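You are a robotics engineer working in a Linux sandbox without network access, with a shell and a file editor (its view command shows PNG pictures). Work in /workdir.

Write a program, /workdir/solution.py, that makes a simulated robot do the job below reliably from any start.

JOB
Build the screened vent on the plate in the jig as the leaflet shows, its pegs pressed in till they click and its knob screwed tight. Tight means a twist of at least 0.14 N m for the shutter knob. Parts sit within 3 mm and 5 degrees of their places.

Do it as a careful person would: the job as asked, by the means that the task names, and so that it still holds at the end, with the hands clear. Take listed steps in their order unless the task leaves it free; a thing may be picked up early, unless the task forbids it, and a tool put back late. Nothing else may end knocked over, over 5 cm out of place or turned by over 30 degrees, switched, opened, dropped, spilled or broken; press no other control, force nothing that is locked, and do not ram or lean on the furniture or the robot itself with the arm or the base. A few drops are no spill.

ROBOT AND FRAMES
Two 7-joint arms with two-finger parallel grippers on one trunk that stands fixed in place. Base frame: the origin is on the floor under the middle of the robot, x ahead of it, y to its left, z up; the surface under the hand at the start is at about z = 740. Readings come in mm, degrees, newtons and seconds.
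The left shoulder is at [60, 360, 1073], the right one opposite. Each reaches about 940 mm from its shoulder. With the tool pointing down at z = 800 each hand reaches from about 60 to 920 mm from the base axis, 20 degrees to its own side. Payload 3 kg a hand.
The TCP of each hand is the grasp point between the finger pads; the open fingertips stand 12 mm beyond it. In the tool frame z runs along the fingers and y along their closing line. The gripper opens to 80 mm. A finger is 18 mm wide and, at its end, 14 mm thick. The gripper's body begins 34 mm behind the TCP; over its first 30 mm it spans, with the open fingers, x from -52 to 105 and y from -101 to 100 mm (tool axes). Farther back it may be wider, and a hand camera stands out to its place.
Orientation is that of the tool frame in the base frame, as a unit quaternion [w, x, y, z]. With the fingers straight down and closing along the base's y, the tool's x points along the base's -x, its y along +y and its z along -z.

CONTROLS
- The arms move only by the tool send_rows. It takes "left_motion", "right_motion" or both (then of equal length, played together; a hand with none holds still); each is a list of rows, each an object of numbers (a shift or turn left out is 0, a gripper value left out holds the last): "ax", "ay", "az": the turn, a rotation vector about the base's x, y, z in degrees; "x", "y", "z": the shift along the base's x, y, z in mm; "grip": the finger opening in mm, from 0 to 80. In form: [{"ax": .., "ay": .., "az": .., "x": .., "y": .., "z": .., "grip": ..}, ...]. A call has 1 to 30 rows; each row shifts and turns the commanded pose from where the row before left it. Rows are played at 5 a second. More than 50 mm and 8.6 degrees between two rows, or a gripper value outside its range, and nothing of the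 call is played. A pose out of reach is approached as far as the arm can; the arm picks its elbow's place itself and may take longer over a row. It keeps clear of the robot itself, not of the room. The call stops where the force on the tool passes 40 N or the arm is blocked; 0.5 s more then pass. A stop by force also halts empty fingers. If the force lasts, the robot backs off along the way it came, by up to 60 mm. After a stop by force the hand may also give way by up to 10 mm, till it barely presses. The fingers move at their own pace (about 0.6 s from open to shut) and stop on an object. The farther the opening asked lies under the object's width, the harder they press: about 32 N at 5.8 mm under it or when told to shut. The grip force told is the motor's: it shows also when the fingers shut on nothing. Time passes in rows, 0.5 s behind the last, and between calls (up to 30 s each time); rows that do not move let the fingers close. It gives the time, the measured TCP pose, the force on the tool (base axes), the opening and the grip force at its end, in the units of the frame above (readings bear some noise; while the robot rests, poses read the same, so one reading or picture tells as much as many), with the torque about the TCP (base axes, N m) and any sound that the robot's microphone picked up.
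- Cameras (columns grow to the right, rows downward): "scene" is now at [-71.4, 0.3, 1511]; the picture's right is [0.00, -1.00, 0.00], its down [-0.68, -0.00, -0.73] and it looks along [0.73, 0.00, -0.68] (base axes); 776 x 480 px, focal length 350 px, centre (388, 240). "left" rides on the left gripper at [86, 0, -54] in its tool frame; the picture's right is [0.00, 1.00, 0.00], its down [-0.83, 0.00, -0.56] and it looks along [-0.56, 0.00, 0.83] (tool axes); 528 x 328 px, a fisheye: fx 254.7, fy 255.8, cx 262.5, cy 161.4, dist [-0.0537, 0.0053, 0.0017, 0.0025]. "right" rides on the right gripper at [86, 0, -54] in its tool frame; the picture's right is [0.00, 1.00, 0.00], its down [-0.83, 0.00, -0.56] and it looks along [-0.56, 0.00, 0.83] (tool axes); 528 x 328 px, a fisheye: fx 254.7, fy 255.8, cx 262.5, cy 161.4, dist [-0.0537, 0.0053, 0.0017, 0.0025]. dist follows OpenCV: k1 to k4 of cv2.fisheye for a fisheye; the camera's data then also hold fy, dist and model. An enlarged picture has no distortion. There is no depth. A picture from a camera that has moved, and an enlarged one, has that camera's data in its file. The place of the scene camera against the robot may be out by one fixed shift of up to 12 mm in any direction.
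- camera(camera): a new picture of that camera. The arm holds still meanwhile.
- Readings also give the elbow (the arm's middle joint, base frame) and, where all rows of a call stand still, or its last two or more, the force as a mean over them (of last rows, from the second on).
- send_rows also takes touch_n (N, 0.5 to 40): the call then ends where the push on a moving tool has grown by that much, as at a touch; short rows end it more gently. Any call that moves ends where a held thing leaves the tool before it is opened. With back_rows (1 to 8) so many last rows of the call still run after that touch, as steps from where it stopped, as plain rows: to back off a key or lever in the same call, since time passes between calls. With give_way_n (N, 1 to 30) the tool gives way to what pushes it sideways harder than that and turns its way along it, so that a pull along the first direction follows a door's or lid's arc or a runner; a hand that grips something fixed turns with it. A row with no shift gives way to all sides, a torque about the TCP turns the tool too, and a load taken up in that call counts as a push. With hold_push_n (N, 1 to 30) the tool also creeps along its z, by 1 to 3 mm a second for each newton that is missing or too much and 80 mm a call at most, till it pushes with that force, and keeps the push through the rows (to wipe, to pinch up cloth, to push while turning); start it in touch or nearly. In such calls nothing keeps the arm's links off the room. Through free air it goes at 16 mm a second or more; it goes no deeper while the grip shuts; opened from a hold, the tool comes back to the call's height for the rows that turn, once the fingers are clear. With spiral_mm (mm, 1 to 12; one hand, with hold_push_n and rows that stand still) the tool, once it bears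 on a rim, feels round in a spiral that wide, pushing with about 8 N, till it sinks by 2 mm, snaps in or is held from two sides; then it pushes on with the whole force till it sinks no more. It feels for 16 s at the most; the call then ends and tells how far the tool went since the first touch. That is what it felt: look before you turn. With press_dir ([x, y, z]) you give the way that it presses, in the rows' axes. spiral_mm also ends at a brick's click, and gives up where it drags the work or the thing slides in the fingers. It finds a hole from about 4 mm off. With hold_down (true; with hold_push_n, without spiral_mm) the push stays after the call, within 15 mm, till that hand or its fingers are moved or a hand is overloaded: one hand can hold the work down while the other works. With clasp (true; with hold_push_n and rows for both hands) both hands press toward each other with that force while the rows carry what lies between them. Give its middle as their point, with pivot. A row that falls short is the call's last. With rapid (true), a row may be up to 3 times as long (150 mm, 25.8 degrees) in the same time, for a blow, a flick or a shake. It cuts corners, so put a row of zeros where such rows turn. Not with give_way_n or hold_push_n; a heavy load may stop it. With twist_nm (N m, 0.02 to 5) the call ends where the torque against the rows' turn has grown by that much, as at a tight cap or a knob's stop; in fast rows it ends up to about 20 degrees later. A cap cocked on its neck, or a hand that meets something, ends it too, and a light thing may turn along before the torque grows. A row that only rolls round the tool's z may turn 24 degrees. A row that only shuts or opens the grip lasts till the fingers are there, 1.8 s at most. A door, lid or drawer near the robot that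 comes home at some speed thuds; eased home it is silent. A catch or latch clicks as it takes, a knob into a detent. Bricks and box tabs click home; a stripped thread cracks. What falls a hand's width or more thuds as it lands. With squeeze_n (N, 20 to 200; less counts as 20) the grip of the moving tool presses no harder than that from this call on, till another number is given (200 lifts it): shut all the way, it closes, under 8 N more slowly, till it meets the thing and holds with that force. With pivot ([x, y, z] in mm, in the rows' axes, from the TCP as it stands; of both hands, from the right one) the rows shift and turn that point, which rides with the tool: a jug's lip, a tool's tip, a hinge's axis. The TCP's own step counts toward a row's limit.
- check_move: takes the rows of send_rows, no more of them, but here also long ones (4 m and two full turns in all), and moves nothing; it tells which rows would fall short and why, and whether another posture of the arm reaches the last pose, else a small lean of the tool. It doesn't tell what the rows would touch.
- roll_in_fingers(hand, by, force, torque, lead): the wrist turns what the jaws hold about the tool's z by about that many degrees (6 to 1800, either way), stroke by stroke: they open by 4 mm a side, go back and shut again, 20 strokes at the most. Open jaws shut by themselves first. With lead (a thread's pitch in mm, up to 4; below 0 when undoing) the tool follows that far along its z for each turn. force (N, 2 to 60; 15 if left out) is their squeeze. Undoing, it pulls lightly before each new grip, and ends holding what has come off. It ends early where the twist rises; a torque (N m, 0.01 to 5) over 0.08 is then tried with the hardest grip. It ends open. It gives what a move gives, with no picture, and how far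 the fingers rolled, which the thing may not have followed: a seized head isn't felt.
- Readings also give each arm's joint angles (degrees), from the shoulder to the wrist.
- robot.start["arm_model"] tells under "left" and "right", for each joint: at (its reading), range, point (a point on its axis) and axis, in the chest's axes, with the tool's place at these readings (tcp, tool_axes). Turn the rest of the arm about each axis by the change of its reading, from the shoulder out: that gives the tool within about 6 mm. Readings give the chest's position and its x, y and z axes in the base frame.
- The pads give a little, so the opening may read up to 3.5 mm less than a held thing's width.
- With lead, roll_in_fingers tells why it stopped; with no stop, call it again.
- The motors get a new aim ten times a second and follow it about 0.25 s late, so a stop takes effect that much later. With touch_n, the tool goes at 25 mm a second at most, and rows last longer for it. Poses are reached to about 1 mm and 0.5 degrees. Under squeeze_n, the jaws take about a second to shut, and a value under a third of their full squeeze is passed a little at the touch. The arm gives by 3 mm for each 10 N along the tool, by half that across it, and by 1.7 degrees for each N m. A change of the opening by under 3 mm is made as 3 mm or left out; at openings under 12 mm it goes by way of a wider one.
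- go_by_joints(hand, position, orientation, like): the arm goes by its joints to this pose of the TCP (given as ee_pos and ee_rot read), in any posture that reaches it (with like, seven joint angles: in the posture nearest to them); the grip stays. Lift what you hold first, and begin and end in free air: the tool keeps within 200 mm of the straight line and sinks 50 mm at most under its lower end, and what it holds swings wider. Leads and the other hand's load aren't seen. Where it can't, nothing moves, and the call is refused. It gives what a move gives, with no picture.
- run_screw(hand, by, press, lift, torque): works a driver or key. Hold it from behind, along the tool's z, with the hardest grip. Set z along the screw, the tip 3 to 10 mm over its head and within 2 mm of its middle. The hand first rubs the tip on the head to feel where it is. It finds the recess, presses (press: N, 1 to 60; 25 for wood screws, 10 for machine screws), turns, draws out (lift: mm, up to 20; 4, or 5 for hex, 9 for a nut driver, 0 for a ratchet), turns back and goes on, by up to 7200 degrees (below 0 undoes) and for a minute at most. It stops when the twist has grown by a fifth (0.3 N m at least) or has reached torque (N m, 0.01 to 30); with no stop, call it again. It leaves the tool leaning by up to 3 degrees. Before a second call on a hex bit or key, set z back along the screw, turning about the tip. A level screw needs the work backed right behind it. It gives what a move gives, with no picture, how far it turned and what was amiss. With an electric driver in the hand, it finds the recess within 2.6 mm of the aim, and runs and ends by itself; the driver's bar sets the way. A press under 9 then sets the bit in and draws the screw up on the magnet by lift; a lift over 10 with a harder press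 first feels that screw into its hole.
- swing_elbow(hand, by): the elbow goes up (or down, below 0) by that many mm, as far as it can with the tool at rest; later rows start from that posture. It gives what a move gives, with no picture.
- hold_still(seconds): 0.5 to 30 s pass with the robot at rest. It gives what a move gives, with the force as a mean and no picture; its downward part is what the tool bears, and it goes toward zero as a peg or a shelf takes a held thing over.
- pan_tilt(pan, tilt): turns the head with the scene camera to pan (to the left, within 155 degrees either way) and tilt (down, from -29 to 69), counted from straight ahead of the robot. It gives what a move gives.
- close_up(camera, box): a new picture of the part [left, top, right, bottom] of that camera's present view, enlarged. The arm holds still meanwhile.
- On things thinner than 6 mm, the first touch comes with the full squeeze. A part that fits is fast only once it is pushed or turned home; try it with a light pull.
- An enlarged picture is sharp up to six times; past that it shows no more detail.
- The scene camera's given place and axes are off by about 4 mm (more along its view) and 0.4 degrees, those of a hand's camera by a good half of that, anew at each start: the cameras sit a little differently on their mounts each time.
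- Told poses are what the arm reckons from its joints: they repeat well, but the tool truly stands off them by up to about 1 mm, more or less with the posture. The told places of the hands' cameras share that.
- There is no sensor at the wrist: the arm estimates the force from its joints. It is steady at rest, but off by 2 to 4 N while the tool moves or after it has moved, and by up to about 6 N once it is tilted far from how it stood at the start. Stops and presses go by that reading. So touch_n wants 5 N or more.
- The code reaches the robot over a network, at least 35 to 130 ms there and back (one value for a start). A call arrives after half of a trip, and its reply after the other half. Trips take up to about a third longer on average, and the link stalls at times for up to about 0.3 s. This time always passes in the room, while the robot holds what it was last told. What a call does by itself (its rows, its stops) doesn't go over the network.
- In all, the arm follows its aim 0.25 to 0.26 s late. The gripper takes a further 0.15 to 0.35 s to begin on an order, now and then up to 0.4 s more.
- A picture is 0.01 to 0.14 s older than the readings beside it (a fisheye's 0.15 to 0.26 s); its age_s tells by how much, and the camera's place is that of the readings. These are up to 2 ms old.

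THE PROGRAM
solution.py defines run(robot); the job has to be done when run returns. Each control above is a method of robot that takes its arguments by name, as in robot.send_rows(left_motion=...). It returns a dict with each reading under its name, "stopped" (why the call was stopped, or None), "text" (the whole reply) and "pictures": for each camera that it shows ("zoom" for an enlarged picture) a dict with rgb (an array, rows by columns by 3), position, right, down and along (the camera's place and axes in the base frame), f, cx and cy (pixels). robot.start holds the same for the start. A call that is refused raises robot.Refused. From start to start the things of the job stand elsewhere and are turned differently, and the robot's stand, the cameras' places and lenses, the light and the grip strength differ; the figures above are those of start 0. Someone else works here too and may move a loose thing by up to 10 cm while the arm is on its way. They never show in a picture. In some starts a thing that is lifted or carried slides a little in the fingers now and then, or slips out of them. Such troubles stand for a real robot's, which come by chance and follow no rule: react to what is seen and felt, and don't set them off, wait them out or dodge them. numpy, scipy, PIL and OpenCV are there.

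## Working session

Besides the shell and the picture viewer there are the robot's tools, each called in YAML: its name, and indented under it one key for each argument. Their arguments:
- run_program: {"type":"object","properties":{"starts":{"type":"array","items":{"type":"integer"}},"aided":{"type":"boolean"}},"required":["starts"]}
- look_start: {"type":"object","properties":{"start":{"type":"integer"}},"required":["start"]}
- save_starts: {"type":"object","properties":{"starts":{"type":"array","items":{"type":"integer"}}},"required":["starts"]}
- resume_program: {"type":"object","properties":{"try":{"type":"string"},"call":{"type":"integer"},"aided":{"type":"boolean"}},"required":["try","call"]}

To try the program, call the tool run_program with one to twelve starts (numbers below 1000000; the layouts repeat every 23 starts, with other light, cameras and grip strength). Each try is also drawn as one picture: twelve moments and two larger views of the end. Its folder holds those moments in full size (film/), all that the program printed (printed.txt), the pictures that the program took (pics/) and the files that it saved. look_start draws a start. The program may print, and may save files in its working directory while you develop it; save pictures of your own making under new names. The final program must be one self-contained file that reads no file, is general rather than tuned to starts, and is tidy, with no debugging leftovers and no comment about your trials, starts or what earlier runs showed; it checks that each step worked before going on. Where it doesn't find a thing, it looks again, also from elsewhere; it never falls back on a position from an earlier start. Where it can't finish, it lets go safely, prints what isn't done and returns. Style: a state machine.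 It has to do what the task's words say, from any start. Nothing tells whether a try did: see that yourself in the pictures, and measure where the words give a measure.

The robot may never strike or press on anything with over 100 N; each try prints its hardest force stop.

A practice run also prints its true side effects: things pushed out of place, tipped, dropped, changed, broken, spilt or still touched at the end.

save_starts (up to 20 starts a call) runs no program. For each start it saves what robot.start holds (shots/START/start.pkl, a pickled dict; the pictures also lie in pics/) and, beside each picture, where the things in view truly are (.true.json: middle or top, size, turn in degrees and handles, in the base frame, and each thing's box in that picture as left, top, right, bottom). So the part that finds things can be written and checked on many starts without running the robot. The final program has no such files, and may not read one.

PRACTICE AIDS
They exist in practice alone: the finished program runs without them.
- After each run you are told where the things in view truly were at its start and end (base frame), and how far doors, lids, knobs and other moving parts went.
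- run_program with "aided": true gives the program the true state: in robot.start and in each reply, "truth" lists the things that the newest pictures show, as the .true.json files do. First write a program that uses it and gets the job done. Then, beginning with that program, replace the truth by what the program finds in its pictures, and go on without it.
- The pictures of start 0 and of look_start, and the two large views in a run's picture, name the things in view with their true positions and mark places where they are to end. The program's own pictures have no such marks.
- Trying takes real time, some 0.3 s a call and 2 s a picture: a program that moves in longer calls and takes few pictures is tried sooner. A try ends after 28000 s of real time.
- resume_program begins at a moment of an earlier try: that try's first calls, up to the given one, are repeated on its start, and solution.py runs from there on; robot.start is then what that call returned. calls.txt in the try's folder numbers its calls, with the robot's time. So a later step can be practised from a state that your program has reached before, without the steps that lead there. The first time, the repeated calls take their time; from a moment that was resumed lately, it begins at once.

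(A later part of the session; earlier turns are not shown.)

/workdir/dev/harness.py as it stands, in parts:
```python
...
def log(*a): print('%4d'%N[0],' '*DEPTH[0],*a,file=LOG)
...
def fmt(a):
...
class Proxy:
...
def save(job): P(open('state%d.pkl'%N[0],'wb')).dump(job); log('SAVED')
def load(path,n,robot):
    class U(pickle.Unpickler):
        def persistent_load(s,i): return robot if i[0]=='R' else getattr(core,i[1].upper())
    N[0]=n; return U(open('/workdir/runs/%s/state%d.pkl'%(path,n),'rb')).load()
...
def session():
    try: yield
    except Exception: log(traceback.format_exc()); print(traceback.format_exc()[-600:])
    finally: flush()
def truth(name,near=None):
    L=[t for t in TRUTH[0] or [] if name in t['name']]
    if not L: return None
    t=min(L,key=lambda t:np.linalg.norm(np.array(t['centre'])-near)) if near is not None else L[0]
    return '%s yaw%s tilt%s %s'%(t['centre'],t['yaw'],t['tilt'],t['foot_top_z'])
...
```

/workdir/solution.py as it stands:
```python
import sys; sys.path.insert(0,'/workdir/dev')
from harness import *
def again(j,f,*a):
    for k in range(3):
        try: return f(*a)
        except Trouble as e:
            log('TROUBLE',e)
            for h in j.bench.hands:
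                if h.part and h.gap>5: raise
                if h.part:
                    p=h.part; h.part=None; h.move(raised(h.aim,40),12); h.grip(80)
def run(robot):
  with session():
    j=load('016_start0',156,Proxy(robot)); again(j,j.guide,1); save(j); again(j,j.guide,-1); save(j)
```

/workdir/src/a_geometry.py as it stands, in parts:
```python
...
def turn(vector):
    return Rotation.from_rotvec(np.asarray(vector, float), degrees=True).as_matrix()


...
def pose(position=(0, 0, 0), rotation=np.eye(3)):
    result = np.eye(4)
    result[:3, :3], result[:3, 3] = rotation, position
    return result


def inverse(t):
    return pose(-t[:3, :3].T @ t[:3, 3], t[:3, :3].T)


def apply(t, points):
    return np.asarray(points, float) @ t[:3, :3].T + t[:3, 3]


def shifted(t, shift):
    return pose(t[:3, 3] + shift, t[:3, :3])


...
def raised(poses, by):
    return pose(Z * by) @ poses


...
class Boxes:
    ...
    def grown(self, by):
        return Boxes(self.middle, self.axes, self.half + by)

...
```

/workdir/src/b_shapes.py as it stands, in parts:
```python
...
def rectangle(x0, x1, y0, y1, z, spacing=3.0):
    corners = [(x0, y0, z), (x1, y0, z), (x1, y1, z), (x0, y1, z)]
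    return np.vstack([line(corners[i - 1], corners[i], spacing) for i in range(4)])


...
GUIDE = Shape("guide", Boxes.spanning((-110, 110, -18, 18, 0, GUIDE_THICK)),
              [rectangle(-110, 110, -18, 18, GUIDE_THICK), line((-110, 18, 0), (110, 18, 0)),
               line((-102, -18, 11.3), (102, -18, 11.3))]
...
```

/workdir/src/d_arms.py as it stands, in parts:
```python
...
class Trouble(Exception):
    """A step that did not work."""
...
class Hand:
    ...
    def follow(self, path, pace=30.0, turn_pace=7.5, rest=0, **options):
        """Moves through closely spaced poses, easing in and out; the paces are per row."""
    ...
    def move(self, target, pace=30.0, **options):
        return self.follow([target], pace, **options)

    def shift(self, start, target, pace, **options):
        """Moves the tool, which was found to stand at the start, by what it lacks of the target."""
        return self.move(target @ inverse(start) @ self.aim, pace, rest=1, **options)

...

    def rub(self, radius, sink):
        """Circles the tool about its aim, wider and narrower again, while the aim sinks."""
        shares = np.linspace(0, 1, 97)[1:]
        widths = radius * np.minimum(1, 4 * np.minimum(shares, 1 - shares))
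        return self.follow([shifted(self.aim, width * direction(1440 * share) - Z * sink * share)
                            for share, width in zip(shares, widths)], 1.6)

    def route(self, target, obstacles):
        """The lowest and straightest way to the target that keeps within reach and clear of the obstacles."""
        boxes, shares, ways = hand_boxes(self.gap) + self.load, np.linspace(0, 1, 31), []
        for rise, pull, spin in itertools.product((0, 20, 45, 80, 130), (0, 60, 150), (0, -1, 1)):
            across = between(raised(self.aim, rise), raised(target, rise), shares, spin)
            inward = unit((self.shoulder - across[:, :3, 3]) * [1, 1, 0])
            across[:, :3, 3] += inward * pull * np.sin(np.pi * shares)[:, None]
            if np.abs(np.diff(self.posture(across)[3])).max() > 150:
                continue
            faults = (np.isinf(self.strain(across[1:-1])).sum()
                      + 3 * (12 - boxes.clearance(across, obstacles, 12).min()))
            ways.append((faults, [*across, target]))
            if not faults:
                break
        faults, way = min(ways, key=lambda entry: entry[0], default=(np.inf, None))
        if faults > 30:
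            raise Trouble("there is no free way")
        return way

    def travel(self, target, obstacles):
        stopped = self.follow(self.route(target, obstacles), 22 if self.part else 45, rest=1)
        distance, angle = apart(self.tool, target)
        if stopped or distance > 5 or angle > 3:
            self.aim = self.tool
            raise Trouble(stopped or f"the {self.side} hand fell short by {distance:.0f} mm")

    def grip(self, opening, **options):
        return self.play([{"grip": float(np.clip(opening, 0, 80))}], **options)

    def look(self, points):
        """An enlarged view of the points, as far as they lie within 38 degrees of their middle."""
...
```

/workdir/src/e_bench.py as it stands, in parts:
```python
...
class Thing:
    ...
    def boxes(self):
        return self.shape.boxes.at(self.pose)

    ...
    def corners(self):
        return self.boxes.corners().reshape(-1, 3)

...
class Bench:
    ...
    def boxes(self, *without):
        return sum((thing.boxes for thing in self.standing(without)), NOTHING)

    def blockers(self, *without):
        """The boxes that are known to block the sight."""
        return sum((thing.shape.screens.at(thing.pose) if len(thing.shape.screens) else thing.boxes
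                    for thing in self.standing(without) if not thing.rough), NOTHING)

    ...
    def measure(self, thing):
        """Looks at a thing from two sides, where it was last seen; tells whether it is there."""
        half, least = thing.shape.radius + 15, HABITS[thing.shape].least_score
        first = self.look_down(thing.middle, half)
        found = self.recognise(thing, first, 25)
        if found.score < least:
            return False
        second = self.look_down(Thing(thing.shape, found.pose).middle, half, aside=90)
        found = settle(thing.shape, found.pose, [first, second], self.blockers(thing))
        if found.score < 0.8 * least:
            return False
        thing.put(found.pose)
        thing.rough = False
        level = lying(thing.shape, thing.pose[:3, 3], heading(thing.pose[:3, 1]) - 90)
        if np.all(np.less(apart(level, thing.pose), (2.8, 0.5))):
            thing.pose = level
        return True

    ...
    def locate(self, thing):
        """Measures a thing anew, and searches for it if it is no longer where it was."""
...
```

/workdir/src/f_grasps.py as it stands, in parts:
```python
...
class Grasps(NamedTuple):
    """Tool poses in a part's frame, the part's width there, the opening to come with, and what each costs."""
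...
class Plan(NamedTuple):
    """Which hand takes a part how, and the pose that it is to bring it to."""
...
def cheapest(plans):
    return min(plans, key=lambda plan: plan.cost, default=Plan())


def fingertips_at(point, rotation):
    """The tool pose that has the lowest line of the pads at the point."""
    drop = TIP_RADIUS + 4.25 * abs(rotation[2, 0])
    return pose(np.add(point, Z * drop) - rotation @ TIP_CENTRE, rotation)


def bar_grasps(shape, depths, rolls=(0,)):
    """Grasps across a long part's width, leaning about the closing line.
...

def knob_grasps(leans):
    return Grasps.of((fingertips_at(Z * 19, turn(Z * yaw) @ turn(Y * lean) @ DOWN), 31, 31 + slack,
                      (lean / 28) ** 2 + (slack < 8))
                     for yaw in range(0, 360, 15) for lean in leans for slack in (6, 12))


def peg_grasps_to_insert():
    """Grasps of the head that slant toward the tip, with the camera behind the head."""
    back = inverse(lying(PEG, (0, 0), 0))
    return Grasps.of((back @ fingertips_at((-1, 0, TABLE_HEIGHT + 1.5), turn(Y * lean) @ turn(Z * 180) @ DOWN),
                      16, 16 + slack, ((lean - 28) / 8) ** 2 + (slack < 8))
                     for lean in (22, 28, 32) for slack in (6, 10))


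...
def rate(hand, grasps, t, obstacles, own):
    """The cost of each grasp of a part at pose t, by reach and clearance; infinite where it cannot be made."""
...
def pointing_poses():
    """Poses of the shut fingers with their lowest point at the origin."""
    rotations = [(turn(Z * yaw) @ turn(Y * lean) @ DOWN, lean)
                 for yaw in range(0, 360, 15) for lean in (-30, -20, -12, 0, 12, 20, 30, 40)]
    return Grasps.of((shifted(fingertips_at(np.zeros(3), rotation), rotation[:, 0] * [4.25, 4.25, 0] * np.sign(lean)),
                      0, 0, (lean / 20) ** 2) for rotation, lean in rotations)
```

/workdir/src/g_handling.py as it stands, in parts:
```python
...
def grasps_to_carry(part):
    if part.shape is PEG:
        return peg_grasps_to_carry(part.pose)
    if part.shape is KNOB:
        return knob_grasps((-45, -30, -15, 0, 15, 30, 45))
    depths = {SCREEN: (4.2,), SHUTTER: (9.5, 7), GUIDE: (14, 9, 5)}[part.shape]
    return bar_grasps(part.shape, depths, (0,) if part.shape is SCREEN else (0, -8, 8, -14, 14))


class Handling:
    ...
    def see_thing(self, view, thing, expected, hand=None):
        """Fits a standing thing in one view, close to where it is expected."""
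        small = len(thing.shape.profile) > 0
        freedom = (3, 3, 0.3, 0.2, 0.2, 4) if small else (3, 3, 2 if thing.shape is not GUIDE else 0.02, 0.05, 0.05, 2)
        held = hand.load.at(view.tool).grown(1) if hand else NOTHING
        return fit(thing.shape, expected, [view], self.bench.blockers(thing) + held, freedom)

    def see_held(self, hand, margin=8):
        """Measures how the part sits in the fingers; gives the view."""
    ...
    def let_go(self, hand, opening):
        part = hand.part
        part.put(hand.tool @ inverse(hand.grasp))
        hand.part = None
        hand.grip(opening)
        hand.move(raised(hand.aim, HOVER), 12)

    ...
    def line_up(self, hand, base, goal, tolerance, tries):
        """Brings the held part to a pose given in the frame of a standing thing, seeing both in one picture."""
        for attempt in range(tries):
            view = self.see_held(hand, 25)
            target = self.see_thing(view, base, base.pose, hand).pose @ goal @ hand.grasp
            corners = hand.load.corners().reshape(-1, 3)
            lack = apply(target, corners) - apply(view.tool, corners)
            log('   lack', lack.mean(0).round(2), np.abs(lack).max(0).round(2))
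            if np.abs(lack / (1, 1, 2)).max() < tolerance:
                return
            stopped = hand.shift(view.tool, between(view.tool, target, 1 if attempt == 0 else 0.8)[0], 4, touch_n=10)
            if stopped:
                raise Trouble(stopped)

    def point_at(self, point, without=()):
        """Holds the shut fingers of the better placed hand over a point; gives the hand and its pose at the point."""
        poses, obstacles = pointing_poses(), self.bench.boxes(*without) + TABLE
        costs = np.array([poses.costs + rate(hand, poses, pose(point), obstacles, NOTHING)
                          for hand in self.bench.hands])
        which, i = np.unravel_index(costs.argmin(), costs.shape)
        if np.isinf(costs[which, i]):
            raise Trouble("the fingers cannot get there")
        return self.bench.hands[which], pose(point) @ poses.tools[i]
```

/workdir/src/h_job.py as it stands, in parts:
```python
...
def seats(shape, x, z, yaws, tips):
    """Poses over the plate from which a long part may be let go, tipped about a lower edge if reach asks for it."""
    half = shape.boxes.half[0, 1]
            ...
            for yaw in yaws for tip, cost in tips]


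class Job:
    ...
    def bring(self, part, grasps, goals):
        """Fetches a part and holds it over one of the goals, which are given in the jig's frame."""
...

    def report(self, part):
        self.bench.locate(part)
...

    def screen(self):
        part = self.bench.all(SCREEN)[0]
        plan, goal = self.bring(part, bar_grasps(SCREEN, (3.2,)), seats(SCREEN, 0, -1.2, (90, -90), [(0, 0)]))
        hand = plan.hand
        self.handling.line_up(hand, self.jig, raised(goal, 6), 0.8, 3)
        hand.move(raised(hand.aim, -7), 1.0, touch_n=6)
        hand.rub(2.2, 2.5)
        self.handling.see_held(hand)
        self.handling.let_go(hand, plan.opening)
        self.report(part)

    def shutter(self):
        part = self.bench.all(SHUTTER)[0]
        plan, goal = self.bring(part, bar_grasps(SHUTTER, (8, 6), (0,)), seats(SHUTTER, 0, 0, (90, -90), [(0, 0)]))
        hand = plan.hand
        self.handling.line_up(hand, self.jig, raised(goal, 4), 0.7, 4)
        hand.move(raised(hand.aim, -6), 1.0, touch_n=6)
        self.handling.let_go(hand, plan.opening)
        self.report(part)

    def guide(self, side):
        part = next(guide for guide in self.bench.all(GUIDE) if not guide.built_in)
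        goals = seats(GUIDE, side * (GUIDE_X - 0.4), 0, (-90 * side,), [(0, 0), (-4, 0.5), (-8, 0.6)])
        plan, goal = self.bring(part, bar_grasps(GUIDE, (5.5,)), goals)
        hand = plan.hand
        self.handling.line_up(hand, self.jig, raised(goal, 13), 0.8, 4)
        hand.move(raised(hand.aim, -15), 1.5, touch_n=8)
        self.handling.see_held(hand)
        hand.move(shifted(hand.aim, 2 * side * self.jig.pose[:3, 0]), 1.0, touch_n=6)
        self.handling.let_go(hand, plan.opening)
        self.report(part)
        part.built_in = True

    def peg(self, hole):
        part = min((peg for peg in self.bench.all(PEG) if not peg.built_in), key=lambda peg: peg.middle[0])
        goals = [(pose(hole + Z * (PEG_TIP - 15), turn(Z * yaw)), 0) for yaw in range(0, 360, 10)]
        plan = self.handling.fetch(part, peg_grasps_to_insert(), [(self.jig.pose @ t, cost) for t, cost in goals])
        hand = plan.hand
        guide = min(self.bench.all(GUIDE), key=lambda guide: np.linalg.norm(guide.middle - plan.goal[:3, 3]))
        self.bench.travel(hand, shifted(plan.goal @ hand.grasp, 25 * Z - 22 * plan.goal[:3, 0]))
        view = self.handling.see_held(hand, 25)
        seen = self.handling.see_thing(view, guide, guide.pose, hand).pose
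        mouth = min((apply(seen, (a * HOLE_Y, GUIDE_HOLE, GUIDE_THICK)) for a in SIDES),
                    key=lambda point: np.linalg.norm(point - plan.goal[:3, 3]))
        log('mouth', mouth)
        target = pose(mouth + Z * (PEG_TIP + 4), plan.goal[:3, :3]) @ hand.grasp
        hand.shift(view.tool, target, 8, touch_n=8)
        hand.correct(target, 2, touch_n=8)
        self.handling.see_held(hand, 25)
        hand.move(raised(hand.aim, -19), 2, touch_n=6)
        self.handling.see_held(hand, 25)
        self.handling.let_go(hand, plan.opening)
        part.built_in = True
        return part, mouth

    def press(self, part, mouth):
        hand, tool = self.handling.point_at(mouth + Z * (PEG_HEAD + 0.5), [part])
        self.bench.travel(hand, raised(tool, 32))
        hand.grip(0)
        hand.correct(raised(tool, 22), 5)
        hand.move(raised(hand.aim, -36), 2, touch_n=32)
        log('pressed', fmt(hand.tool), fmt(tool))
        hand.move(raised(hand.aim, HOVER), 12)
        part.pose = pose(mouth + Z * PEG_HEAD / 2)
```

```bash
cd /workdir && cat > dev/lg <<'E'
#!/bin/bash
# lg RUN [from] [to]
cat /workdir/runs/$1*/log.txt | awk -v a=${2:-0} -v b=${3:-99999} '($1+0>=a && $1+0<=b) || $1+0==0' | grep -v -E "locate |measure |=  True|fetch |line_up |^ +[0-9]+ += +Plan|^    [a-z~]|^ +[~^]" | sed -e 's/ z\[-\?0.0, -\?0.0, 1.0\]//g' -e 's/send_rows //' -e 's/  */ /g' | cut -c1-${W:-190}
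E
chmod +x dev/lg; dev/lg 018
```

```text
 158 = recognise Fit 0.63/0.70 <843.6 -381.1 739.3 y-232.2> 
 160 = plan_direct Plan 6.3 right g<82.7 0.0 25.2 y0.0 z[-0.5, 0.0, -0.87]> op45 goal<848.9 -31.8 769.3 y-90.0 z[-0.07, -0.0, 1.0]> 
 160 pick guide<843.4 -380.7 740.0 y-232.2> Plan 6.3 right g<82.7 0.0 25.2 y0.0 z[-0.5, 0.0, -0.87]> op45 goal<848.9 -31.8 769.3 y-90.0 z[-0.07, -0.0, 1.0]>
 162 = see_thing Fit 0.62/0.61 <843.2 -379.1 740.0 y-232.5> 
 164 > right 6 {'touch_n': 12} [793.5, -313.8, 777.3] F [-0.8, 2.4, 0.4] T [-0.19, -0.23, 0.08] gap 45.0 
 165 > right 8 {'touch_n': 9} [793.3, -313.4, 764.9] F [-1.4, 0.7, -0.9] T [-0.16, -0.31, 0.18] gap 45.0 
 168 held Fit 0.50/0.77 <842.3 -376.7 763.3 y-232.3 z[-0.0, 0.02, 1.0]> moved <1.5 -0.9 -1.7 y0.6 z[0.02, -0.0, 1.0]>
 171 held Fit 0.55/0.82 <849.5 -31.0 798.7 y-89.8 z[-0.08, 0.01, 1.0]> moved <-0.6 -0.1 1.5 y0.2 z[-0.01, -0.0, 1.0]>
 171 = see_thing Fit 0.76/0.84 <809.7 -30.4 767.8 y0.0> 
 171 lack [ -0.58 0.5 -16.64] [ 0.91 0.67 18.07]
 172 > right 8 {'touch_n': 10} [847.8, -112.1, 808.4] F [-1.0, -0.2, -0.2] T [0.1, 0.07, 0.18] gap 35.2 
 173 held Fit 0.49/0.79 <848.6 -30.5 782.6 y-89.8 z[-0.07, -0.01, 1.0]> moved <0.1 0.1 0.0 y0.0 z[0.0, -0.01, 1.0]>
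 173 = see_thing Fit 0.29/0.84 <809.4 -30.5 767.8 y0.1> 
 173 lack [-0.08 0.06 -0.54] [0.38 0.15 1.18]
 174 > right 13 {'touch_n': 8} [848.2, -112.4, 803.4] F [-1.4, 0.1, 2.6] T [-0.11, 0.11, 0.0] gap 35.2 stopped in row 10 (right hand): the force on the tool changed by as much as was asked; 
 175 held Fit 0.52/0.79 <849.4 -30.1 778.2 y-89.9 z[-0.07, -0.01, 1.0]> moved <-0.1 0.0 0.2 y-0.1>
 176 > right 5 {'touch_n': 6} [849.8, -112.7, 802.7] F [-1.1, 0.2, 0.5] T [-0.05, 0.05, -0.07] gap 35.2 
 176 let_go right 45.00
 182 = recognise Fit 0.79/0.83 <847.7 -30.2 767.5 y-90.3 z[-0.01, 0.0, 1.0]> 
 184 REL <37.9 1.3 -1.0 y-90.3>
 184 SAVED
 186 = recognise Fit 0.65/0.74 <777.0 -211.1 738.4 y-4.4> 
 188 = plan_direct Plan 0.1 right g<-19.8 0.0 24.0 y0.0 z[0.0, 0.0, -1.0]> op45 goal<770.7 -31.8 768.0 y-270.0> 
 188 pick guide<776.9 -211.1 740.0 y-4.3> Plan 0.1 right g<-19.8 0.0 24.0 y0.0 z[0.0, 0.0, -1.0]> op45 goal<770.7 -31.8 768.0 y-270.0>
 190 = see_thing Fit 0.56/0.57 <777.8 -210.1 740.0 y-4.1> 
 192 > right 6 {'touch_n': 12} [758.7, -209.8, 776.3] F [-1.5, 0.0, -0.2] T [0.02, -0.08, 0.24] gap 45.0 
 193 > right 8 {'touch_n': 9} [758.1, -208.3, 764.2] F [-0.8, 1.9, 0.9] T [-0.17, -0.03, 0.05] gap 45.0 
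 196 held Fit 0.64/0.76 <777.5 -209.9 764.7 y-4.1 z[-0.0, 0.03, 1.0]> moved <0.7 -0.5 -0.6 y-0.1 z[-0.01, 0.03, 1.0]>
 198 held Fit 0.74/0.76 <772.2 -32.0 794.6 y89.2 z[0.01, 0.01, 1.0]> moved <-0.6 0.0 0.4 y-0.1 z[0.01, -0.01, 1.0]>
 198 = see_thing Fit 0.58/0.69 <808.6 -30.6 765.2 y0.1> 
 198 lack [ -2.79 1.24 -16.37] [ 4.77 1.61 17.16]
 199 > right 8 {'touch_n': 10} [769.6, -50.6, 802.3] F [0.4, -0.4, -0.8] T [0.13, 0.15, 0.18] gap 34.9 
 200 held Fit 0.76/0.79 <769.1 -30.8 778.0 y-269.8 z[0.0, 0.01, 1.0]> moved <0.0 0.0 0.2 y0.0>
 200 = see_thing Fit 0.69/0.76 <810.0 -30.5 768.3 y0.1> 
 200 lack [1.75 0.22 3.26] [1.95 0.3 3.92]
 201 > right 4 {'touch_n': 10} [770.4, -50.9, 804.2] F [0.3, -1.1, -0.7] T [0.16, 0.17, 0.04] gap 34.9 
 202 held Fit 0.72/0.75 <769.8 -30.4 780.4 y-269.8> moved <-0.0 0.0 -0.0 y0.0>
 202 = see_thing Fit 0.56/0.67 <810.3 -32.2 769.6 y0.1> 
 202 lack [ 1.33 -1.84 2.21] [1.5 1.89 2.67]
 203 > right 4 {'touch_n': 10} [771.3, -52.4, 807.1] F [-0.1, 1.5, -0.8] T [-0.05, 0.11, -0.03] gap 34.9 
 204 held Fit 0.72/0.75 <771.0 -31.8 782.9 y-269.8 z[-0.01, -0.0, 1.0]> moved <0.0 -0.0 -0.0 y0.0>
 204 = see_thing Fit 0.68/0.75 <810.0 -30.2 768.8 y0.1> 
 204 lack [-0.03 1.53 -1.13] [0.29 1.59 1.54]
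 205 > right 4 {'touch_n': 10} [771.4, -51.1, 806.0] F [-0.3, 0.7, -0.9] T [0.0, 0.07, -0.04] gap 34.9 
 206 > right 13 {'touch_n': 8} [772.1, -50.9, 802.1] F [-1.1, -0.1, 1.3] T [0.06, -0.07, 0.14] gap 34.9 stopped in row 8 (right hand): the force on the tool changed by as much as was asked; 
 207 held Fit 0.68/0.76 <771.6 -30.7 778.1 y-269.8> moved <-0.1 -0.0 -0.1 y0.0>
 208 > right 5 {'touch_n': 6} [769.2, -51.2, 802.2] F [0.3, -0.8, 0.4] T [0.11, 0.04, -0.02] gap 34.9 
 208 let_go right 45.00
 213 = recognise Fit 0.80/0.85 <769.6 -31.6 771.4 y89.5 z[0.02, 0.04, 1.0]> 
 215 REL <-40.2 0.3 3.4 y89.6 z[0.02, 0.04, 1.0]>
 215 SAVED
```

```bash
cd /workdir && cat > dev/ed.py <<'E'
def sub(f,a,b,n=1):
    f=f if '/' in f else [x for x in __import__('glob').glob('/workdir/src/%s_*.py'%f)][0]
    s=open(f).read(); assert s.count(a)>=1,(f,a); open(f,'w').write(s.replace(a,b) if n==0 else s.replace(a,b,n))
def cut(f,a,z,b):
    "replace from the start of a up to the start of z (or the end)"
    f=f if '/' in f else [x for x in __import__('glob').glob('/workdir/src/%s_*.py'%f)][0]
    s=open(f).read(); i=s.index(a); k=s.index(z,i+1) if z else len(s); open(f,'w').write(s[:i]+b+s[k:])
E
PYTHONPATH=dev python3 - <<'E'
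from ed import *
sub('b',"[rectangle(-110, 110, -18, 18, GUIDE_THICK),","[rectangle(-109.7, 109.7, -17.65, 17.65, GUIDE_THICK),")
cut('d','    def rub(','    def route(','''    def rub(self, first, second, sink):
        """Swings the tool round an ellipse with the given half axes, about its aim, while the aim sinks."""
        shares = np.linspace(0, 1, 73)[1:, None]
        swing = np.sin(6 * np.pi * shares) * first + np.cos(6 * np.pi * shares) * second
        shifts = swing * np.minimum(1, 5 * np.minimum(shares, 1 - shares)) - Z * sink * np.minimum(1, 0.5 + shares)
        stopped = self.follow([shifted(self.aim, shift) for shift in shifts], 1.6)
        if stopped:
            raise Trouble(stopped)

''')
sub('g',"(3, 3, 2 if thing.shape is not GUIDE else 0.02, 0.05, 0.05, 2)","(3, 3, 2 if thing.shape is SCREEN else 0.1, 0.05, 0.05, 2)")
sub('g','''    def point_at(''','''    def lower(self, hand, floor, pace=1.5):
        """Lowers the held part till it bears; gives how far its origin then is above the floor."""
        def height():
            return (hand.tool @ inverse(hand.grasp))[2, 3] - floor

        hand.move(raised(hand.aim, -max(height(), 0) - 7), pace, touch_n=6)
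        log('   height', round(height(), 1))
        return height()

    def point_at(''')
cut('h','    def screen(','    def peg(','''    def screen(self):
        part = self.bench.all(SCREEN)[0]
        plan, goal = self.bring(part, bar_grasps(SCREEN, (3.2,)), seats(SCREEN, 0, -1.2, (90, -90), [(0, 0)]))
        hand = plan.hand
        self.handling.line_up(hand, self.jig, raised(goal, 6), 0.8, 3)
        self.handling.lower(hand, plan.goal[2, 3])
        hand.rub(2.2 * X, 2.2 * Y, 3)
        self.handling.let_go(hand, plan.opening)
        self.report(part)

    def shutter(self):
        part = self.bench.all(SHUTTER)[0]
        plan, goal = self.bring(part, bar_grasps(SHUTTER, (8, 6), (0,)), seats(SHUTTER, 0, 0, (90, -90), [(0, 0)]))
        hand = plan.hand
        self.handling.line_up(hand, self.jig, raised(goal, 4), 0.7, 4)
        self.handling.lower(hand, plan.goal[2, 3])
        self.handling.let_go(hand, plan.opening)
        self.report(part)

    def guide(self, side):
        part = next(guide for guide in self.bench.all(GUIDE) if not guide.built_in)
        goals = seats(GUIDE, side * (GUIDE_X - 0.8), 0, (-90 * side,), [(0, 0), (-4, 0.5), (-8, 0.6)])
        plan, goal = self.bring(part, bar_grasps(GUIDE, (5.5,)), goals)
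        hand, (across, along) = plan.hand, self.jig.pose[:3, :2].T
        self.handling.line_up(hand, self.jig, raised(goal, 14), 0.8, 3)
        for sway in (2.5, 3.5, 5):
            if self.handling.lower(hand, plan.goal[2, 3]) < 3:
                break
            hand.rub(sway * along, 0.2 * sway * across, 3)
        hand.move(shifted(hand.aim, 3.5 * side * across), 1.0, touch_n=6)
        self.handling.let_go(hand, plan.opening)
        self.report(part)
        part.built_in = True

''')
E
```

```text
(no output)
```

resume_program:
  try: "016_start0"
  call: 156
  aided: true

```text
start 0: the program ran to its end; ended at 395 s after 63 calls; force stops 0; side effects: none; picture: runs/019_start0/film.png
truly, at the start (base frame, mm): insect screen middle [810.0, 188.0, 756.0], turned 0.0 degrees; slotted shutter middle [726.0, 310.0, 759.0], turned 122.0 degrees; rebated guide middle [778.0, -210.0, 749.0], turned -4.0 degrees; rebated guide middle [844.0, -379.0, 749.0], turned 128.0 degrees; headed peg middle [572.0, -110.0, 747.0], turned -136.0 degrees; headed peg middle [591.0, -180.0, 747.0], turned -86.0 degrees; headed peg middle [593.0, 170.0, 747.0], turned -179.0 degrees; headed peg middle [700.0, -29.0, 747.0], turned -73.0 degrees; shutter knob middle [657.0, -303.0, 758.0], turned -9.0 degrees; vent plate middle [810.0, -30.0, 760.0], turned -90.0 degrees
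truly, at the end (base frame, mm): insect screen middle [810.0, -30.0, 765.0], turned -90.0 degrees; slotted shutter middle [816.0, -24.0, 779.0], turned -87.0 degrees; rebated guide middle [770.0, -30.0, 777.0], turned 90.0 degrees; rebated guide middle [852.0, -30.0, 784.0], turned -90.0 degrees; headed peg middle [572.0, -110.0, 747.0], turned -136.0 degrees; headed peg middle [591.0, -180.0, 747.0], turned -86.0 degrees; headed peg middle [593.0, 170.0, 747.0], turned -179.0 degrees; headed peg middle [700.0, -29.0, 747.0], turned -73.0 degrees; shutter knob middle [657.0, -303.0, 758.0], turned -9.0 degrees; vent plate middle [810.0, -30.0, 760.0], turned -90.0 degrees; leaflet middle [1054.0, -42.0, 873.0], turned -90.0 degrees
```

```bash
cd /workdir && dev/lg 019
```

```text
 158 = recognise Fit 0.66/0.74 <843.2 -378.9 739.5 y-232.1> 
 160 = plan_direct Plan 6.2 right g<82.7 0.0 25.2 y0.0 z[-0.5, 0.0, -0.87]> op45 goal<848.5 -31.8 769.3 y-90.0 z[-0.07, -0.0, 1.0]> 
 160 pick guide<843.4 -379.2 740.0 y-232.1> Plan 6.2 right g<82.7 0.0 25.2 y0.0 z[-0.5, 0.0, -0.87]> op45 goal<848.5 -31.8 769.3 y-90.0 z[-0.07, -0.0, 1.0]>
 162 = see_thing Fit 0.72/0.74 <843.3 -378.7 740.0 y-232.3> 
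 164 > right 6 {'touch_n': 12} [793.6, -313.9, 777.3] F [-1.2, 2.0, 0.9] T [-0.05, -0.17, 0.12] gap 45.0 
 165 > right 8 {'touch_n': 9} [792.7, -313.8, 764.5] F [-1.4, 0.8, -1.0] T [-0.16, -0.25, 0.2] gap 45.0 
 168 held Fit 0.49/0.75 <843.1 -378.7 764.2 y-232.3 z[0.0, 0.01, 1.0]> moved <0.1 -0.1 -0.2 y0.2 z[0.01, -0.01, 1.0]>
 171 held Fit 0.51/0.82 <848.9 -30.9 797.6 y-90.0 z[-0.08, 0.0, 1.0]> moved <-0.4 -0.1 1.4 y0.2 z[0.0, -0.01, 1.0]>
 171 = see_thing Fit 0.73/0.85 <809.5 -30.2 768.0 y0.1> 
 171 lack [ -0.64 0.82 -14.32] [ 1.03 0.88 14.56]
 172 > right 7 {'touch_n': 10} [847.3, -113.5, 807.7] F [-1.0, 0.2, 0.5] T [-0.11, 0.08, 0.06] gap 35.2 
 173 held Fit 0.46/0.78 <847.8 -30.1 782.9 y-89.6 z[-0.07, -0.0, 1.0]> moved <-0.1 0.1 0.0 y0.0 z[-0.0, -0.01, 1.0]>
 173 = see_thing Fit 0.00/0.84 <809.4 -31.8 768.0 y0.1> 
 173 lack [ 0.26 -1.64 0.37] [1.04 1.78 0.62]
 174 > right 4 {'touch_n': 10} [846.9, -114.9, 808.4] F [-1.9, 0.3, -0.8] T [0.03, 0.07, -0.26] gap 35.2 
 175 held Fit 0.50/0.80 <848.4 -31.5 783.4 y-90.0 z[-0.08, -0.0, 1.0]> moved <0.0 0.1 0.1 y0.0 z[0.0, -0.01, 1.0]>
 175 = see_thing Fit 0.28/0.85 <809.5 -30.4 768.0 y0.1> 
 175 lack [-0.15 1.19 -0.18] [0.51 1.23 0.41]
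 176 > right 4 {'touch_n': 10} [847.5, -114.1, 808.3] F [0.2, 0.8, 0.1] T [-0.05, 0.26, -0.13] gap 35.2 
 177 > right 17 {'touch_n': 6} [847.4, -114.3, 804.1] F [-1.2, 0.7, 0.4] T [0.13, -0.04, -0.1] gap 35.2 stopped in row 9 (right hand): the force on the tool changed by as much as was asked; 
 177 height 10.0
 179 > right 14 {'touch_n': 6} [847.5, -114.4, 804.1] F [-1.3, -0.8, -0.5] T [0.23, 0.06, -0.13] gap 35.2 stopped in row 5 (right hand): the force on the tool changed by as much as was asked
 179 height 9.9
 181 > right 14 {'touch_n': 6} [847.3, -113.8, 804.2] F [-1.9, -0.3, 0.9] T [0.07, -0.04, -0.13] gap 35.2 stopped in row 5 (right hand): the force on the tool changed by as much as was asked
 181 height 9.8
 184 > right 6 {'touch_n': 6} [850.0, -114.0, 803.7] F [-2.5, 2.2, 6.0] T [-0.18, 0.25, -0.06] gap 35.2 
 184 let_go right 45.00
 190 = recognise Fit 0.40/0.54 <853.5 -30.0 775.3 y-89.4 z[-0.04, -0.03, 1.0]> 
 192 REL <39.7 0.8 6.7 y-89.9 z[0.28, 0.01, 0.96]>
 192 SAVED
 194 = recognise Fit 0.68/0.75 <776.7 -210.6 739.3 y-4.4> 
 196 = plan_direct Plan 0.1 right g<-19.8 0.0 24.0 y0.0 z[0.0, 0.0, -1.0]> op45 goal<771.1 -31.8 768.0 y-270.0> 
 196 pick guide<776.6 -210.7 740.0 y-4.4> Plan 0.1 right g<-19.8 0.0 24.0 y0.0 z[0.0, 0.0, -1.0]> op45 goal<771.1 -31.8 768.0 y-270.0>
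 198 = see_thing Fit 0.60/0.63 <777.5 -210.2 740.1 y-4.2> 
 200 > right 6 {'touch_n': 12} [757.8, -209.0, 777.0] F [-0.3, 0.9, 0.0] T [-0.06, -0.21, 0.13] gap 45.0 
 201 > right 9 {'touch_n': 9} [758.6, -209.0, 763.7] F [-0.5, 1.5, -0.6] T [-0.01, -0.03, 0.02] gap 45.0 
 204 held Fit 0.63/0.73 <777.0 -209.8 764.8 y-4.1 z[-0.01, 0.0, 1.0]> moved <-0.5 0.1 0.7 y0.3 z[-0.01, -0.0, 1.0]>
 206 held Fit 0.66/0.70 <770.8 -31.8 795.1 y89.8 z[-0.01, 0.01, 1.0]> moved <-0.1 -0.2 0.5 y-0.2 z[0.01, 0.01, 1.0]>
 206 = see_thing Fit 0.54/0.62 <809.8 -30.7 768.1 y0.1> 
 206 lack [ 0.33 0.92 -13. ] [ 0.91 1.09 14.11]
 207 > right 7 {'touch_n': 10} [771.3, -50.9, 804.9] F [-0.5, 0.6, -0.6] T [-0.01, 0.0, 0.14] gap 34.9 
 208 held Fit 0.63/0.71 <771.2 -31.5 781.9 y89.8 z[-0.01, -0.0, 1.0]> moved <-0.0 -0.1 -0.1 y0.0 z[0.0, 0.01, 1.0]>
 208 = see_thing Fit 0.44/0.59 <809.8 -30.5 768.0 y0.1> 
 208 lack [0.01 0.92 0.12] [0.69 1.02 0.36]
 209 > right 4 {'touch_n': 10} [771.4, -49.9, 804.8] F [-0.7, -0.3, -0.8] T [0.07, 0.01, 0.06] gap 34.9 
 210 held Fit 0.65/0.71 <771.1 -30.4 781.7 y-269.7 z[-0.01, -0.0, 1.0]> moved <0.0 -0.1 -0.0 y-0.0 z[-0.0, 0.01, 1.0]>
 210 = see_thing Fit 0.42/0.57 <809.8 -30.3 768.0 y0.1> 
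 210 lack [0.16 0.02 0.27] [0.6 0.09 0.48]
 211 > right 16 {'touch_n': 6} [771.7, -49.5, 792.4] F [-0.9, 0.0, 1.7] T [0.2, -0.16, 0.09] gap 34.9 stopped in row 13 (right hand): the force on the tool changed by as much as was asked; t
 211 height 1.6
 212 > right 6 {'touch_n': 6} [770.4, -49.5, 792.4] F [-0.2, -0.9, 0.6] T [0.24, -0.04, 0.11] gap 34.9 stopped in row 6 (right hand): the force on the tool changed by as much as was asked; t
 212 let_go right 45.00
 217 = recognise Fit 0.75/0.77 <769.5 -31.3 768.1 y89.9> 
 219 REL <-40.2 0.5 -0.2 y89.9>
 219 SAVED
```

```bash
cd /workdir && PYTHONPATH=dev python3 - <<'E'
from ed import *
sub('e','''            thing.pose = level
        return True''','''            thing.pose = fit(thing.shape, level, [first, second], self.blockers(thing), (3, 3, 0, 0, 0, 2)).pose
        return True''')
sub('g','''        for attempt in range(tries):
            view = self.see_held(hand, 25)
            target = self.see_thing(view, base, base.pose, hand).pose @ goal @ hand.grasp
''','''        seen = base.pose
        for attempt in range(tries):
            view = self.see_held(hand, 25)
            seen = self.see_thing(view, base, seen, hand).pose
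            target = seen @ goal @ hand.grasp
''')
cut('g','    def point_at(',None,'''    def plan_at(self, t, grasps, without=()):
        """The best of the grasps, with either hand, of something that stays where it is."""
        obstacles, plans = self.bench.boxes(*without) + TABLE, []
        for hand in self.bench.hands:
            costs = grasps.costs + rate(hand, grasps, t, obstacles, NOTHING)
            i = costs.argmin()
            plans.append(Plan(costs[i], hand, grasps.tools[i], grasps.widths[i], grasps.openings[i], t))
        if np.isinf(cheapest(plans).cost):
            raise Trouble("the fingers cannot get there")
        return cheapest(plans)
''')
sub('dev/harness.py','point_at','plan_at')
cut('f','def knob_grasps','def peg_grasps_to_insert','''def round_grasps(height, width, leans):
    """Grasps of something round that stands upright, with the fingertips at the given height."""
    return Grasps.of((fingertips_at(Z * height, turn(Z * yaw) @ turn(Y * lean) @ DOWN), width, width + slack,
                      (lean / 28) ** 2 + (slack < 8))
                     for yaw in range(0, 360, 15) for lean in leans for slack in (6, 12))


''')
sub('g',"knob_grasps((-45, -30, -15, 0, 15, 30, 45))","round_grasps(19, 31, range(-45, 46, 15))")
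sub('h','''    def guide(self, side):
''','''    def slide_shutter(self, across, press=0.0):
        """Takes the shutter by its stud and slides it to the middle of its way, and then against the far guide."""
        part, away = self.bench.all(SHUTTER)[0], self.jig.pose[:3, 0]
        plan = self.handling.plan_at(part.pose, round_grasps(SHUTTER_THICK + 3, 6, range(-30, 31, 10)), [part])
        hand = plan.hand
        self.bench.travel(hand, raised(part.pose @ plan.grasp, 30))
        view = hand.look(part.boxes.grown(25).corners())
        part.pose = self.handling.see_thing(view, part, part.pose).pose
        place = apply(self.handling.see_thing(view, self.jig, self.jig.pose).pose, across * X)
        hand.grip(plan.opening)
        hand.shift(view.tool, part.pose @ plan.grasp, 4, touch_n=9)
        hand.grip(0)
        log('gap', hand.gap)
        hand.move(shifted(hand.aim, (place - part.pose[:3, 3]) * [1, 1, 0]), 1.5, touch_n=9)
        if press:
            hand.move(shifted(hand.aim, press * away), 1.0, touch_n=8)
        hand.grip(plan.opening)
        hand.move(raised(hand.aim, HOVER), 12)
        self.report(part)

    def guide(self, side):
''')
sub('h',"side * (GUIDE_X - 0.8)","side * (GUIDE_X - 1.0)")
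sub('h','''        hand, tool = self.handling.point_at(mouth + Z * (PEG_HEAD + 0.5), [part])
''','''        plan = self.handling.plan_at(pose(mouth + Z * (PEG_HEAD + 0.5)), pointing_poses(), [part])
        hand, tool = plan.hand, plan.goal @ plan.grasp
''')
sub('solution.py'.join(['./','']),"again(j,j.guide,1); save(j); again(j,j.guide,-1); save(j)","j.bench.locate(j.jig); log(fmt(j.jig)); j.slide_shutter(-1.5); again(j,j.guide,1); j.report(j.bench.all(SHUTTER)[0]); save(j); j.slide_shutter(0,6); again(j,j.guide,-1); save(j)")
E
```

```text
(no output)
```

resume_program:
  try: "016_start0"
  call: 156
  aided: true

```text
start 0: the program ran to its end; ended at 434 s after 91 calls; force stops 0; side effects: none; picture: runs/020_start0/film.png
truly, at the start (base frame, mm): insect screen middle [810.0, 188.0, 756.0], turned 0.0 degrees; slotted shutter middle [726.0, 310.0, 759.0], turned 122.0 degrees; rebated guide middle [778.0, -210.0, 749.0], turned -4.0 degrees; rebated guide middle [844.0, -379.0, 749.0], turned 128.0 degrees; headed peg middle [572.0, -110.0, 747.0], turned -136.0 degrees; headed peg middle [591.0, -180.0, 747.0], turned -86.0 degrees; headed peg middle [593.0, 170.0, 747.0], turned -179.0 degrees; headed peg middle [700.0, -29.0, 747.0], turned -73.0 degrees; shutter knob middle [657.0, -303.0, 758.0], turned -9.0 degrees; vent plate middle [810.0, -30.0, 760.0], turned -90.0 degrees
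truly, at the end (base frame, mm): insect screen middle [810.0, -30.0, 765.0], turned -90.0 degrees; slotted shutter middle [811.0, -30.0, 779.0], turned -90.0 degrees; rebated guide middle [770.0, -30.0, 777.0], turned 90.0 degrees; rebated guide middle [850.0, -30.0, 777.0], turned -90.0 degrees; headed peg middle [572.0, -110.0, 747.0], turned -136.0 degrees; headed peg middle [591.0, -180.0, 747.0], turned -86.0 degrees; headed peg middle [593.0, 170.0, 747.0], turned -179.0 degrees; headed peg middle [700.0, -29.0, 747.0], turned -73.0 degrees; shutter knob middle [657.0, -303.0, 758.0], turned -9.0 degrees; vent plate middle [810.0, -30.0, 760.0], turned -90.0 degrees; leaflet middle [1054.0, -42.0, 873.0], turned -90.0 degrees
```

```bash
cd /workdir && dev/lg 020 | grep -v -E "held|recognise|plan_direct"
```

```text
 160 jig<809.8 -31.9 768.0 y-0.0>
 160 plan_at <810.7 -32.3 766.1 y-90.3> [shutter<810.7 -32.3 766.1 y-90.3>]
 162 = see_thing Fit 0.64/0.67 <811.6 -31.8 766.5 y-90.1> 
 162 = see_thing Fit 0.78/0.82 <809.6 -29.8 768.0 y0.1> 
 164 > right 11 {'touch_n': 9} [810.5, -33.0, 792.4] F [-1.3, 1.7, 0.3] T [0.02, -0.11, 0.12] gap 17.6 
 165 gap 4.4
 166 > right 5 {'touch_n': 9} [807.7, -30.6, 792.4] F [-0.8, 0.4, 2.4] T [0.16, -0.21, 0.0] gap 4.4 
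 173 REL <-2.0 0.5 -1.2 y-90.0>
 177 pick guide<843.1 -379.7 740.0 y-232.1> Plan 6.1 right g<62.9 0.0 25.2 y0.0 z[-0.5, 0.0, -0.87]> op45 goal<848.3 -31.9 769.3 y-90.0 z[-0.07, 0.0, 1.0]>
 179 = see_thing Fit 0.67/0.76 <843.1 -378.0 740.0 y-232.2> 
 181 > right 6 {'touch_n': 12} [805.1, -328.7, 777.5] F [-0.7, 0.5, 0.3] T [-0.03, -0.2, 0.08] gap 45.0 
 182 > right 8 {'touch_n': 9} [804.6, -328.5, 765.4] F [-1.4, 0.8, 1.4] T [0.06, -0.19, 0.32] gap 45.0 
 188 = see_thing Fit 0.73/0.84 <809.8 -30.2 768.0 y0.1> 
 188 lack [ -0.59 0.42 -14.03] [ 0.85 0.48 14.43]
 189 > right 7 {'touch_n': 10} [846.9, -93.3, 807.6] F [-1.4, 0.8, 0.4] T [-0.15, 0.13, -0.06] gap 35.1 
 190 = see_thing Fit 0.69/0.83 <809.7 -30.2 768.0 y0.1> 
 190 lack [-0.34 -0.15 -0.53] [0.38 0.25 1.62]
 191 > right 4 {'touch_n': 10} [846.6, -93.6, 808.1] F [-2.1, 1.6, -0.2] T [-0.14, -0.09, -0.15] gap 35.1 
 192 = see_thing Fit 0.71/0.83 <809.4 -29.7 768.0 y0.2> 
 192 lack [ 0.14 0.41 -0.25] [0.49 0.48 0.64]
 193 > right 17 {'touch_n': 6} [846.7, -93.5, 794.4] F [-1.3, 1.1, -0.6] T [-0.08, 0.06, -0.04] gap 35.1 stopped in row 15 (right hand): the force on the tool changed by as much as was asked
 193 height 0.9
 194 > right 6 {'touch_n': 6} [848.5, -93.6, 794.6] F [-1.2, 0.8, -1.2] T [0.03, 0.13, -0.04] gap 35.1 stopped in row 6 (right hand): the force on the tool changed by as much as was asked; t
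 194 let_go right 45.00
 202 REL <39.0 1.2 -0.7 y-89.9>
 206 REL <-2.3 1.2 -1.9 y-89.9>
 206 SAVED
 206 plan_at <807.5 -30.7 766.1 y-89.9> [shutter<807.5 -30.7 766.1 y-89.9>]
 208 = see_thing Fit 0.57/0.59 <808.6 -29.8 766.5 y-89.8> 
 208 = see_thing Fit 0.74/0.78 <809.7 -29.8 768.0 y0.1> 
 210 > right 11 {'touch_n': 9} [808.1, -30.6, 792.2] F [-0.8, 0.7, -0.1] T [-0.1, -0.1, 0.0] gap 17.5 
 211 gap 4.5
 212 > right 3 {'touch_n': 9} [809.0, -30.4, 792.6] F [-0.6, -0.2, -0.9] T [0.0, -0.11, -0.09] gap 4.5 
 213 > right 9 {'touch_n': 8} [810.7, -30.1, 792.5] F [-0.7, -0.5, -0.4] T [-0.08, -0.05, -0.04] gap 4.5 stopped in row 6 (right hand): the force on the tool changed by as much as was asked;
 220 REL <0.4 1.4 -2.2 y-90.0>
 224 pick guide<776.5 -211.2 740.0 y-4.5> Plan 0.1 right g<-19.8 0.0 24.0 y0.0 z[0.0, 0.0, -1.0]> op45 goal<771.3 -31.9 768.0 y90.0>
 226 = see_thing Fit 0.61/0.62 <777.5 -209.5 740.1 y-4.2> 
 228 > right 6 {'touch_n': 12} [757.9, -208.4, 775.9] F [0.3, 1.4, 0.2] T [-0.06, 0.07, 0.23] gap 45.0 
 229 > right 8 {'touch_n': 9} [758.6, -209.0, 764.4] F [-1.2, 0.2, 1.5] T [0.09, -0.03, 0.15] gap 45.0 
 234 = see_thing Fit 0.40/0.56 <809.8 -30.6 768.0 y0.3> 
 234 lack [ -0.38 -0.26 -10.48] [ 0.57 0.29 10.62]
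 235 > right 6 {'touch_n': 10} [771.7, -50.0, 805.4] F [-1.0, 0.0, 0.0] T [0.15, -0.05, 0.17] gap 34.9 
 236 = see_thing Fit 0.71/0.77 <809.7 -29.5 767.9 y0.1> 
 236 lack [-0.28 1.05 -0.35] [0.56 1.09 0.92]
 237 > right 4 {'touch_n': 10} [771.8, -49.3, 805.1] F [-2.4, 1.8, -1.3] T [-0.1, -0.19, 0.01] gap 34.9 
 238 = see_thing Fit 0.67/0.73 <810.0 -29.4 767.9 y0.1> 
 238 lack [-0.18 0.16 0.17] [0.3 0.19 0.56]
 239 > right 17 {'touch_n': 6} [772.1, -49.3, 792.6] F [-0.2, 0.2, 0.7] T [0.13, 0.03, 0.2] gap 34.9 stopped in row 13 (right hand): the force on the tool changed by as much as was asked; th
 239 height 1.5
 240 > right 6 {'touch_n': 6} [770.4, -49.7, 792.6] F [0.2, 0.5, 0.1] T [0.05, 0.1, 0.09] gap 34.9 stopped in row 6 (right hand): the force on the tool changed by as much as was asked; the c
 240 let_go right 45.00
 247 REL <-40.1 0.5 -0.3 y-270.0>
 247 SAVED
```

```bash
cd /workdir && cat >> dev/harness.py <<'E'
def again(j,f,*a):
    for k in range(3):
        try: return f(*a)
        except Trouble as e:
            log('TROUBLE',e)
            for h in j.bench.hands:
                if h.part and h.gap>5: raise
                if h.part:
                    p=h.part; h.part=None; h.move(raised(h.aim,40),12); h.grip(80)
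E
cat > solution.py <<'E'
import sys; sys.path.insert(0,'/workdir/dev')
from harness import *
def run(robot):
  with session():
    j=load('020_start0',247,Proxy(robot))
    for hole in HOLES[:2]:
        p,m=again(j,j.peg,hole); log(truth('peg',m)); save(j); j.press(p,m); log(truth('peg',m)); save(j)
    log(j.bench.link.readings.keys())
E
```

```text
(no output)
```

resume_program:
  try: "020_start0"
  call: 247
  aided: true

```text
start 0: the program ran to its end; ended at 576 s after 68 calls; force stops 0; side effects: wj vent peg1 is still touched; picture: runs/021_start0/film.png
truly, at the start (base frame, mm): insect screen middle [810.0, 188.0, 756.0], turned 0.0 degrees; slotted shutter middle [726.0, 310.0, 759.0], turned 122.0 degrees; rebated guide middle [778.0, -210.0, 749.0], turned -4.0 degrees; rebated guide middle [844.0, -379.0, 749.0], turned 128.0 degrees; headed peg middle [572.0, -110.0, 747.0], turned -136.0 degrees; headed peg middle [591.0, -180.0, 747.0], turned -86.0 degrees; headed peg middle [593.0, 170.0, 747.0], turned -179.0 degrees; headed peg middle [700.0, -29.0, 747.0], turned -73.0 degrees; shutter knob middle [657.0, -303.0, 758.0], turned -9.0 degrees; vent plate middle [810.0, -30.0, 760.0], turned -90.0 degrees
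truly, at the end (base frame, mm): insect screen middle [810.0, -30.0, 765.0], turned -90.0 degrees; slotted shutter middle [811.0, -30.0, 779.0], turned -90.0 degrees; rebated guide middle [777.0, -210.0, 749.0], turned -4.0 degrees; rebated guide middle [850.0, -30.0, 777.0], turned -90.0 degrees; headed peg middle [853.0, -115.0, 777.0], turned -142.0 degrees; headed peg middle [848.0, 74.0, 823.0], turned 99.0 degrees; headed peg middle [593.0, 170.0, 747.0], turned -179.0 degrees; headed peg middle [700.0, -29.0, 747.0], turned -73.0 degrees; shutter knob middle [657.0, -303.0, 758.0], turned -9.0 degrees; vent plate middle [810.0, -30.0, 760.0], turned -90.0 degrees; leaflet middle [1054.0, -42.0, 873.0], turned -90.0 degrees
(*a)
                ~^^^^
  File "/workdir/src/h_job.py", line 100, in peg
    self.bench.travel(hand, shifted(plan.goal @ hand.grasp, 25 * Z - 22 * plan.goal[:3, 0]))
    ~~~~~~~~~~~~~~~~~^^^^^^^^^^^^^^^^^^^^^^^^^^^^^^^^^^^^^^^^^^^^^^^^^^^^^^^^^^^^^^^^^^^^^^^
  File "/workdir/src/e_bench.py", line 121, in travel
    hand.travel(target, self.boxes() + HEADROOM)
    ~~~~~~~~~~~^^^^^^^^^^^^^^^^^^^^^^^^^^^^^^^^^
  File "/workdir/src/d_arms.py", line 181, in travel
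    raise Trouble(stopped or f"the {self.side} hand fell short by {distance:.0f} mm")
core.Trouble: the left hand fell short by 5 mm
```

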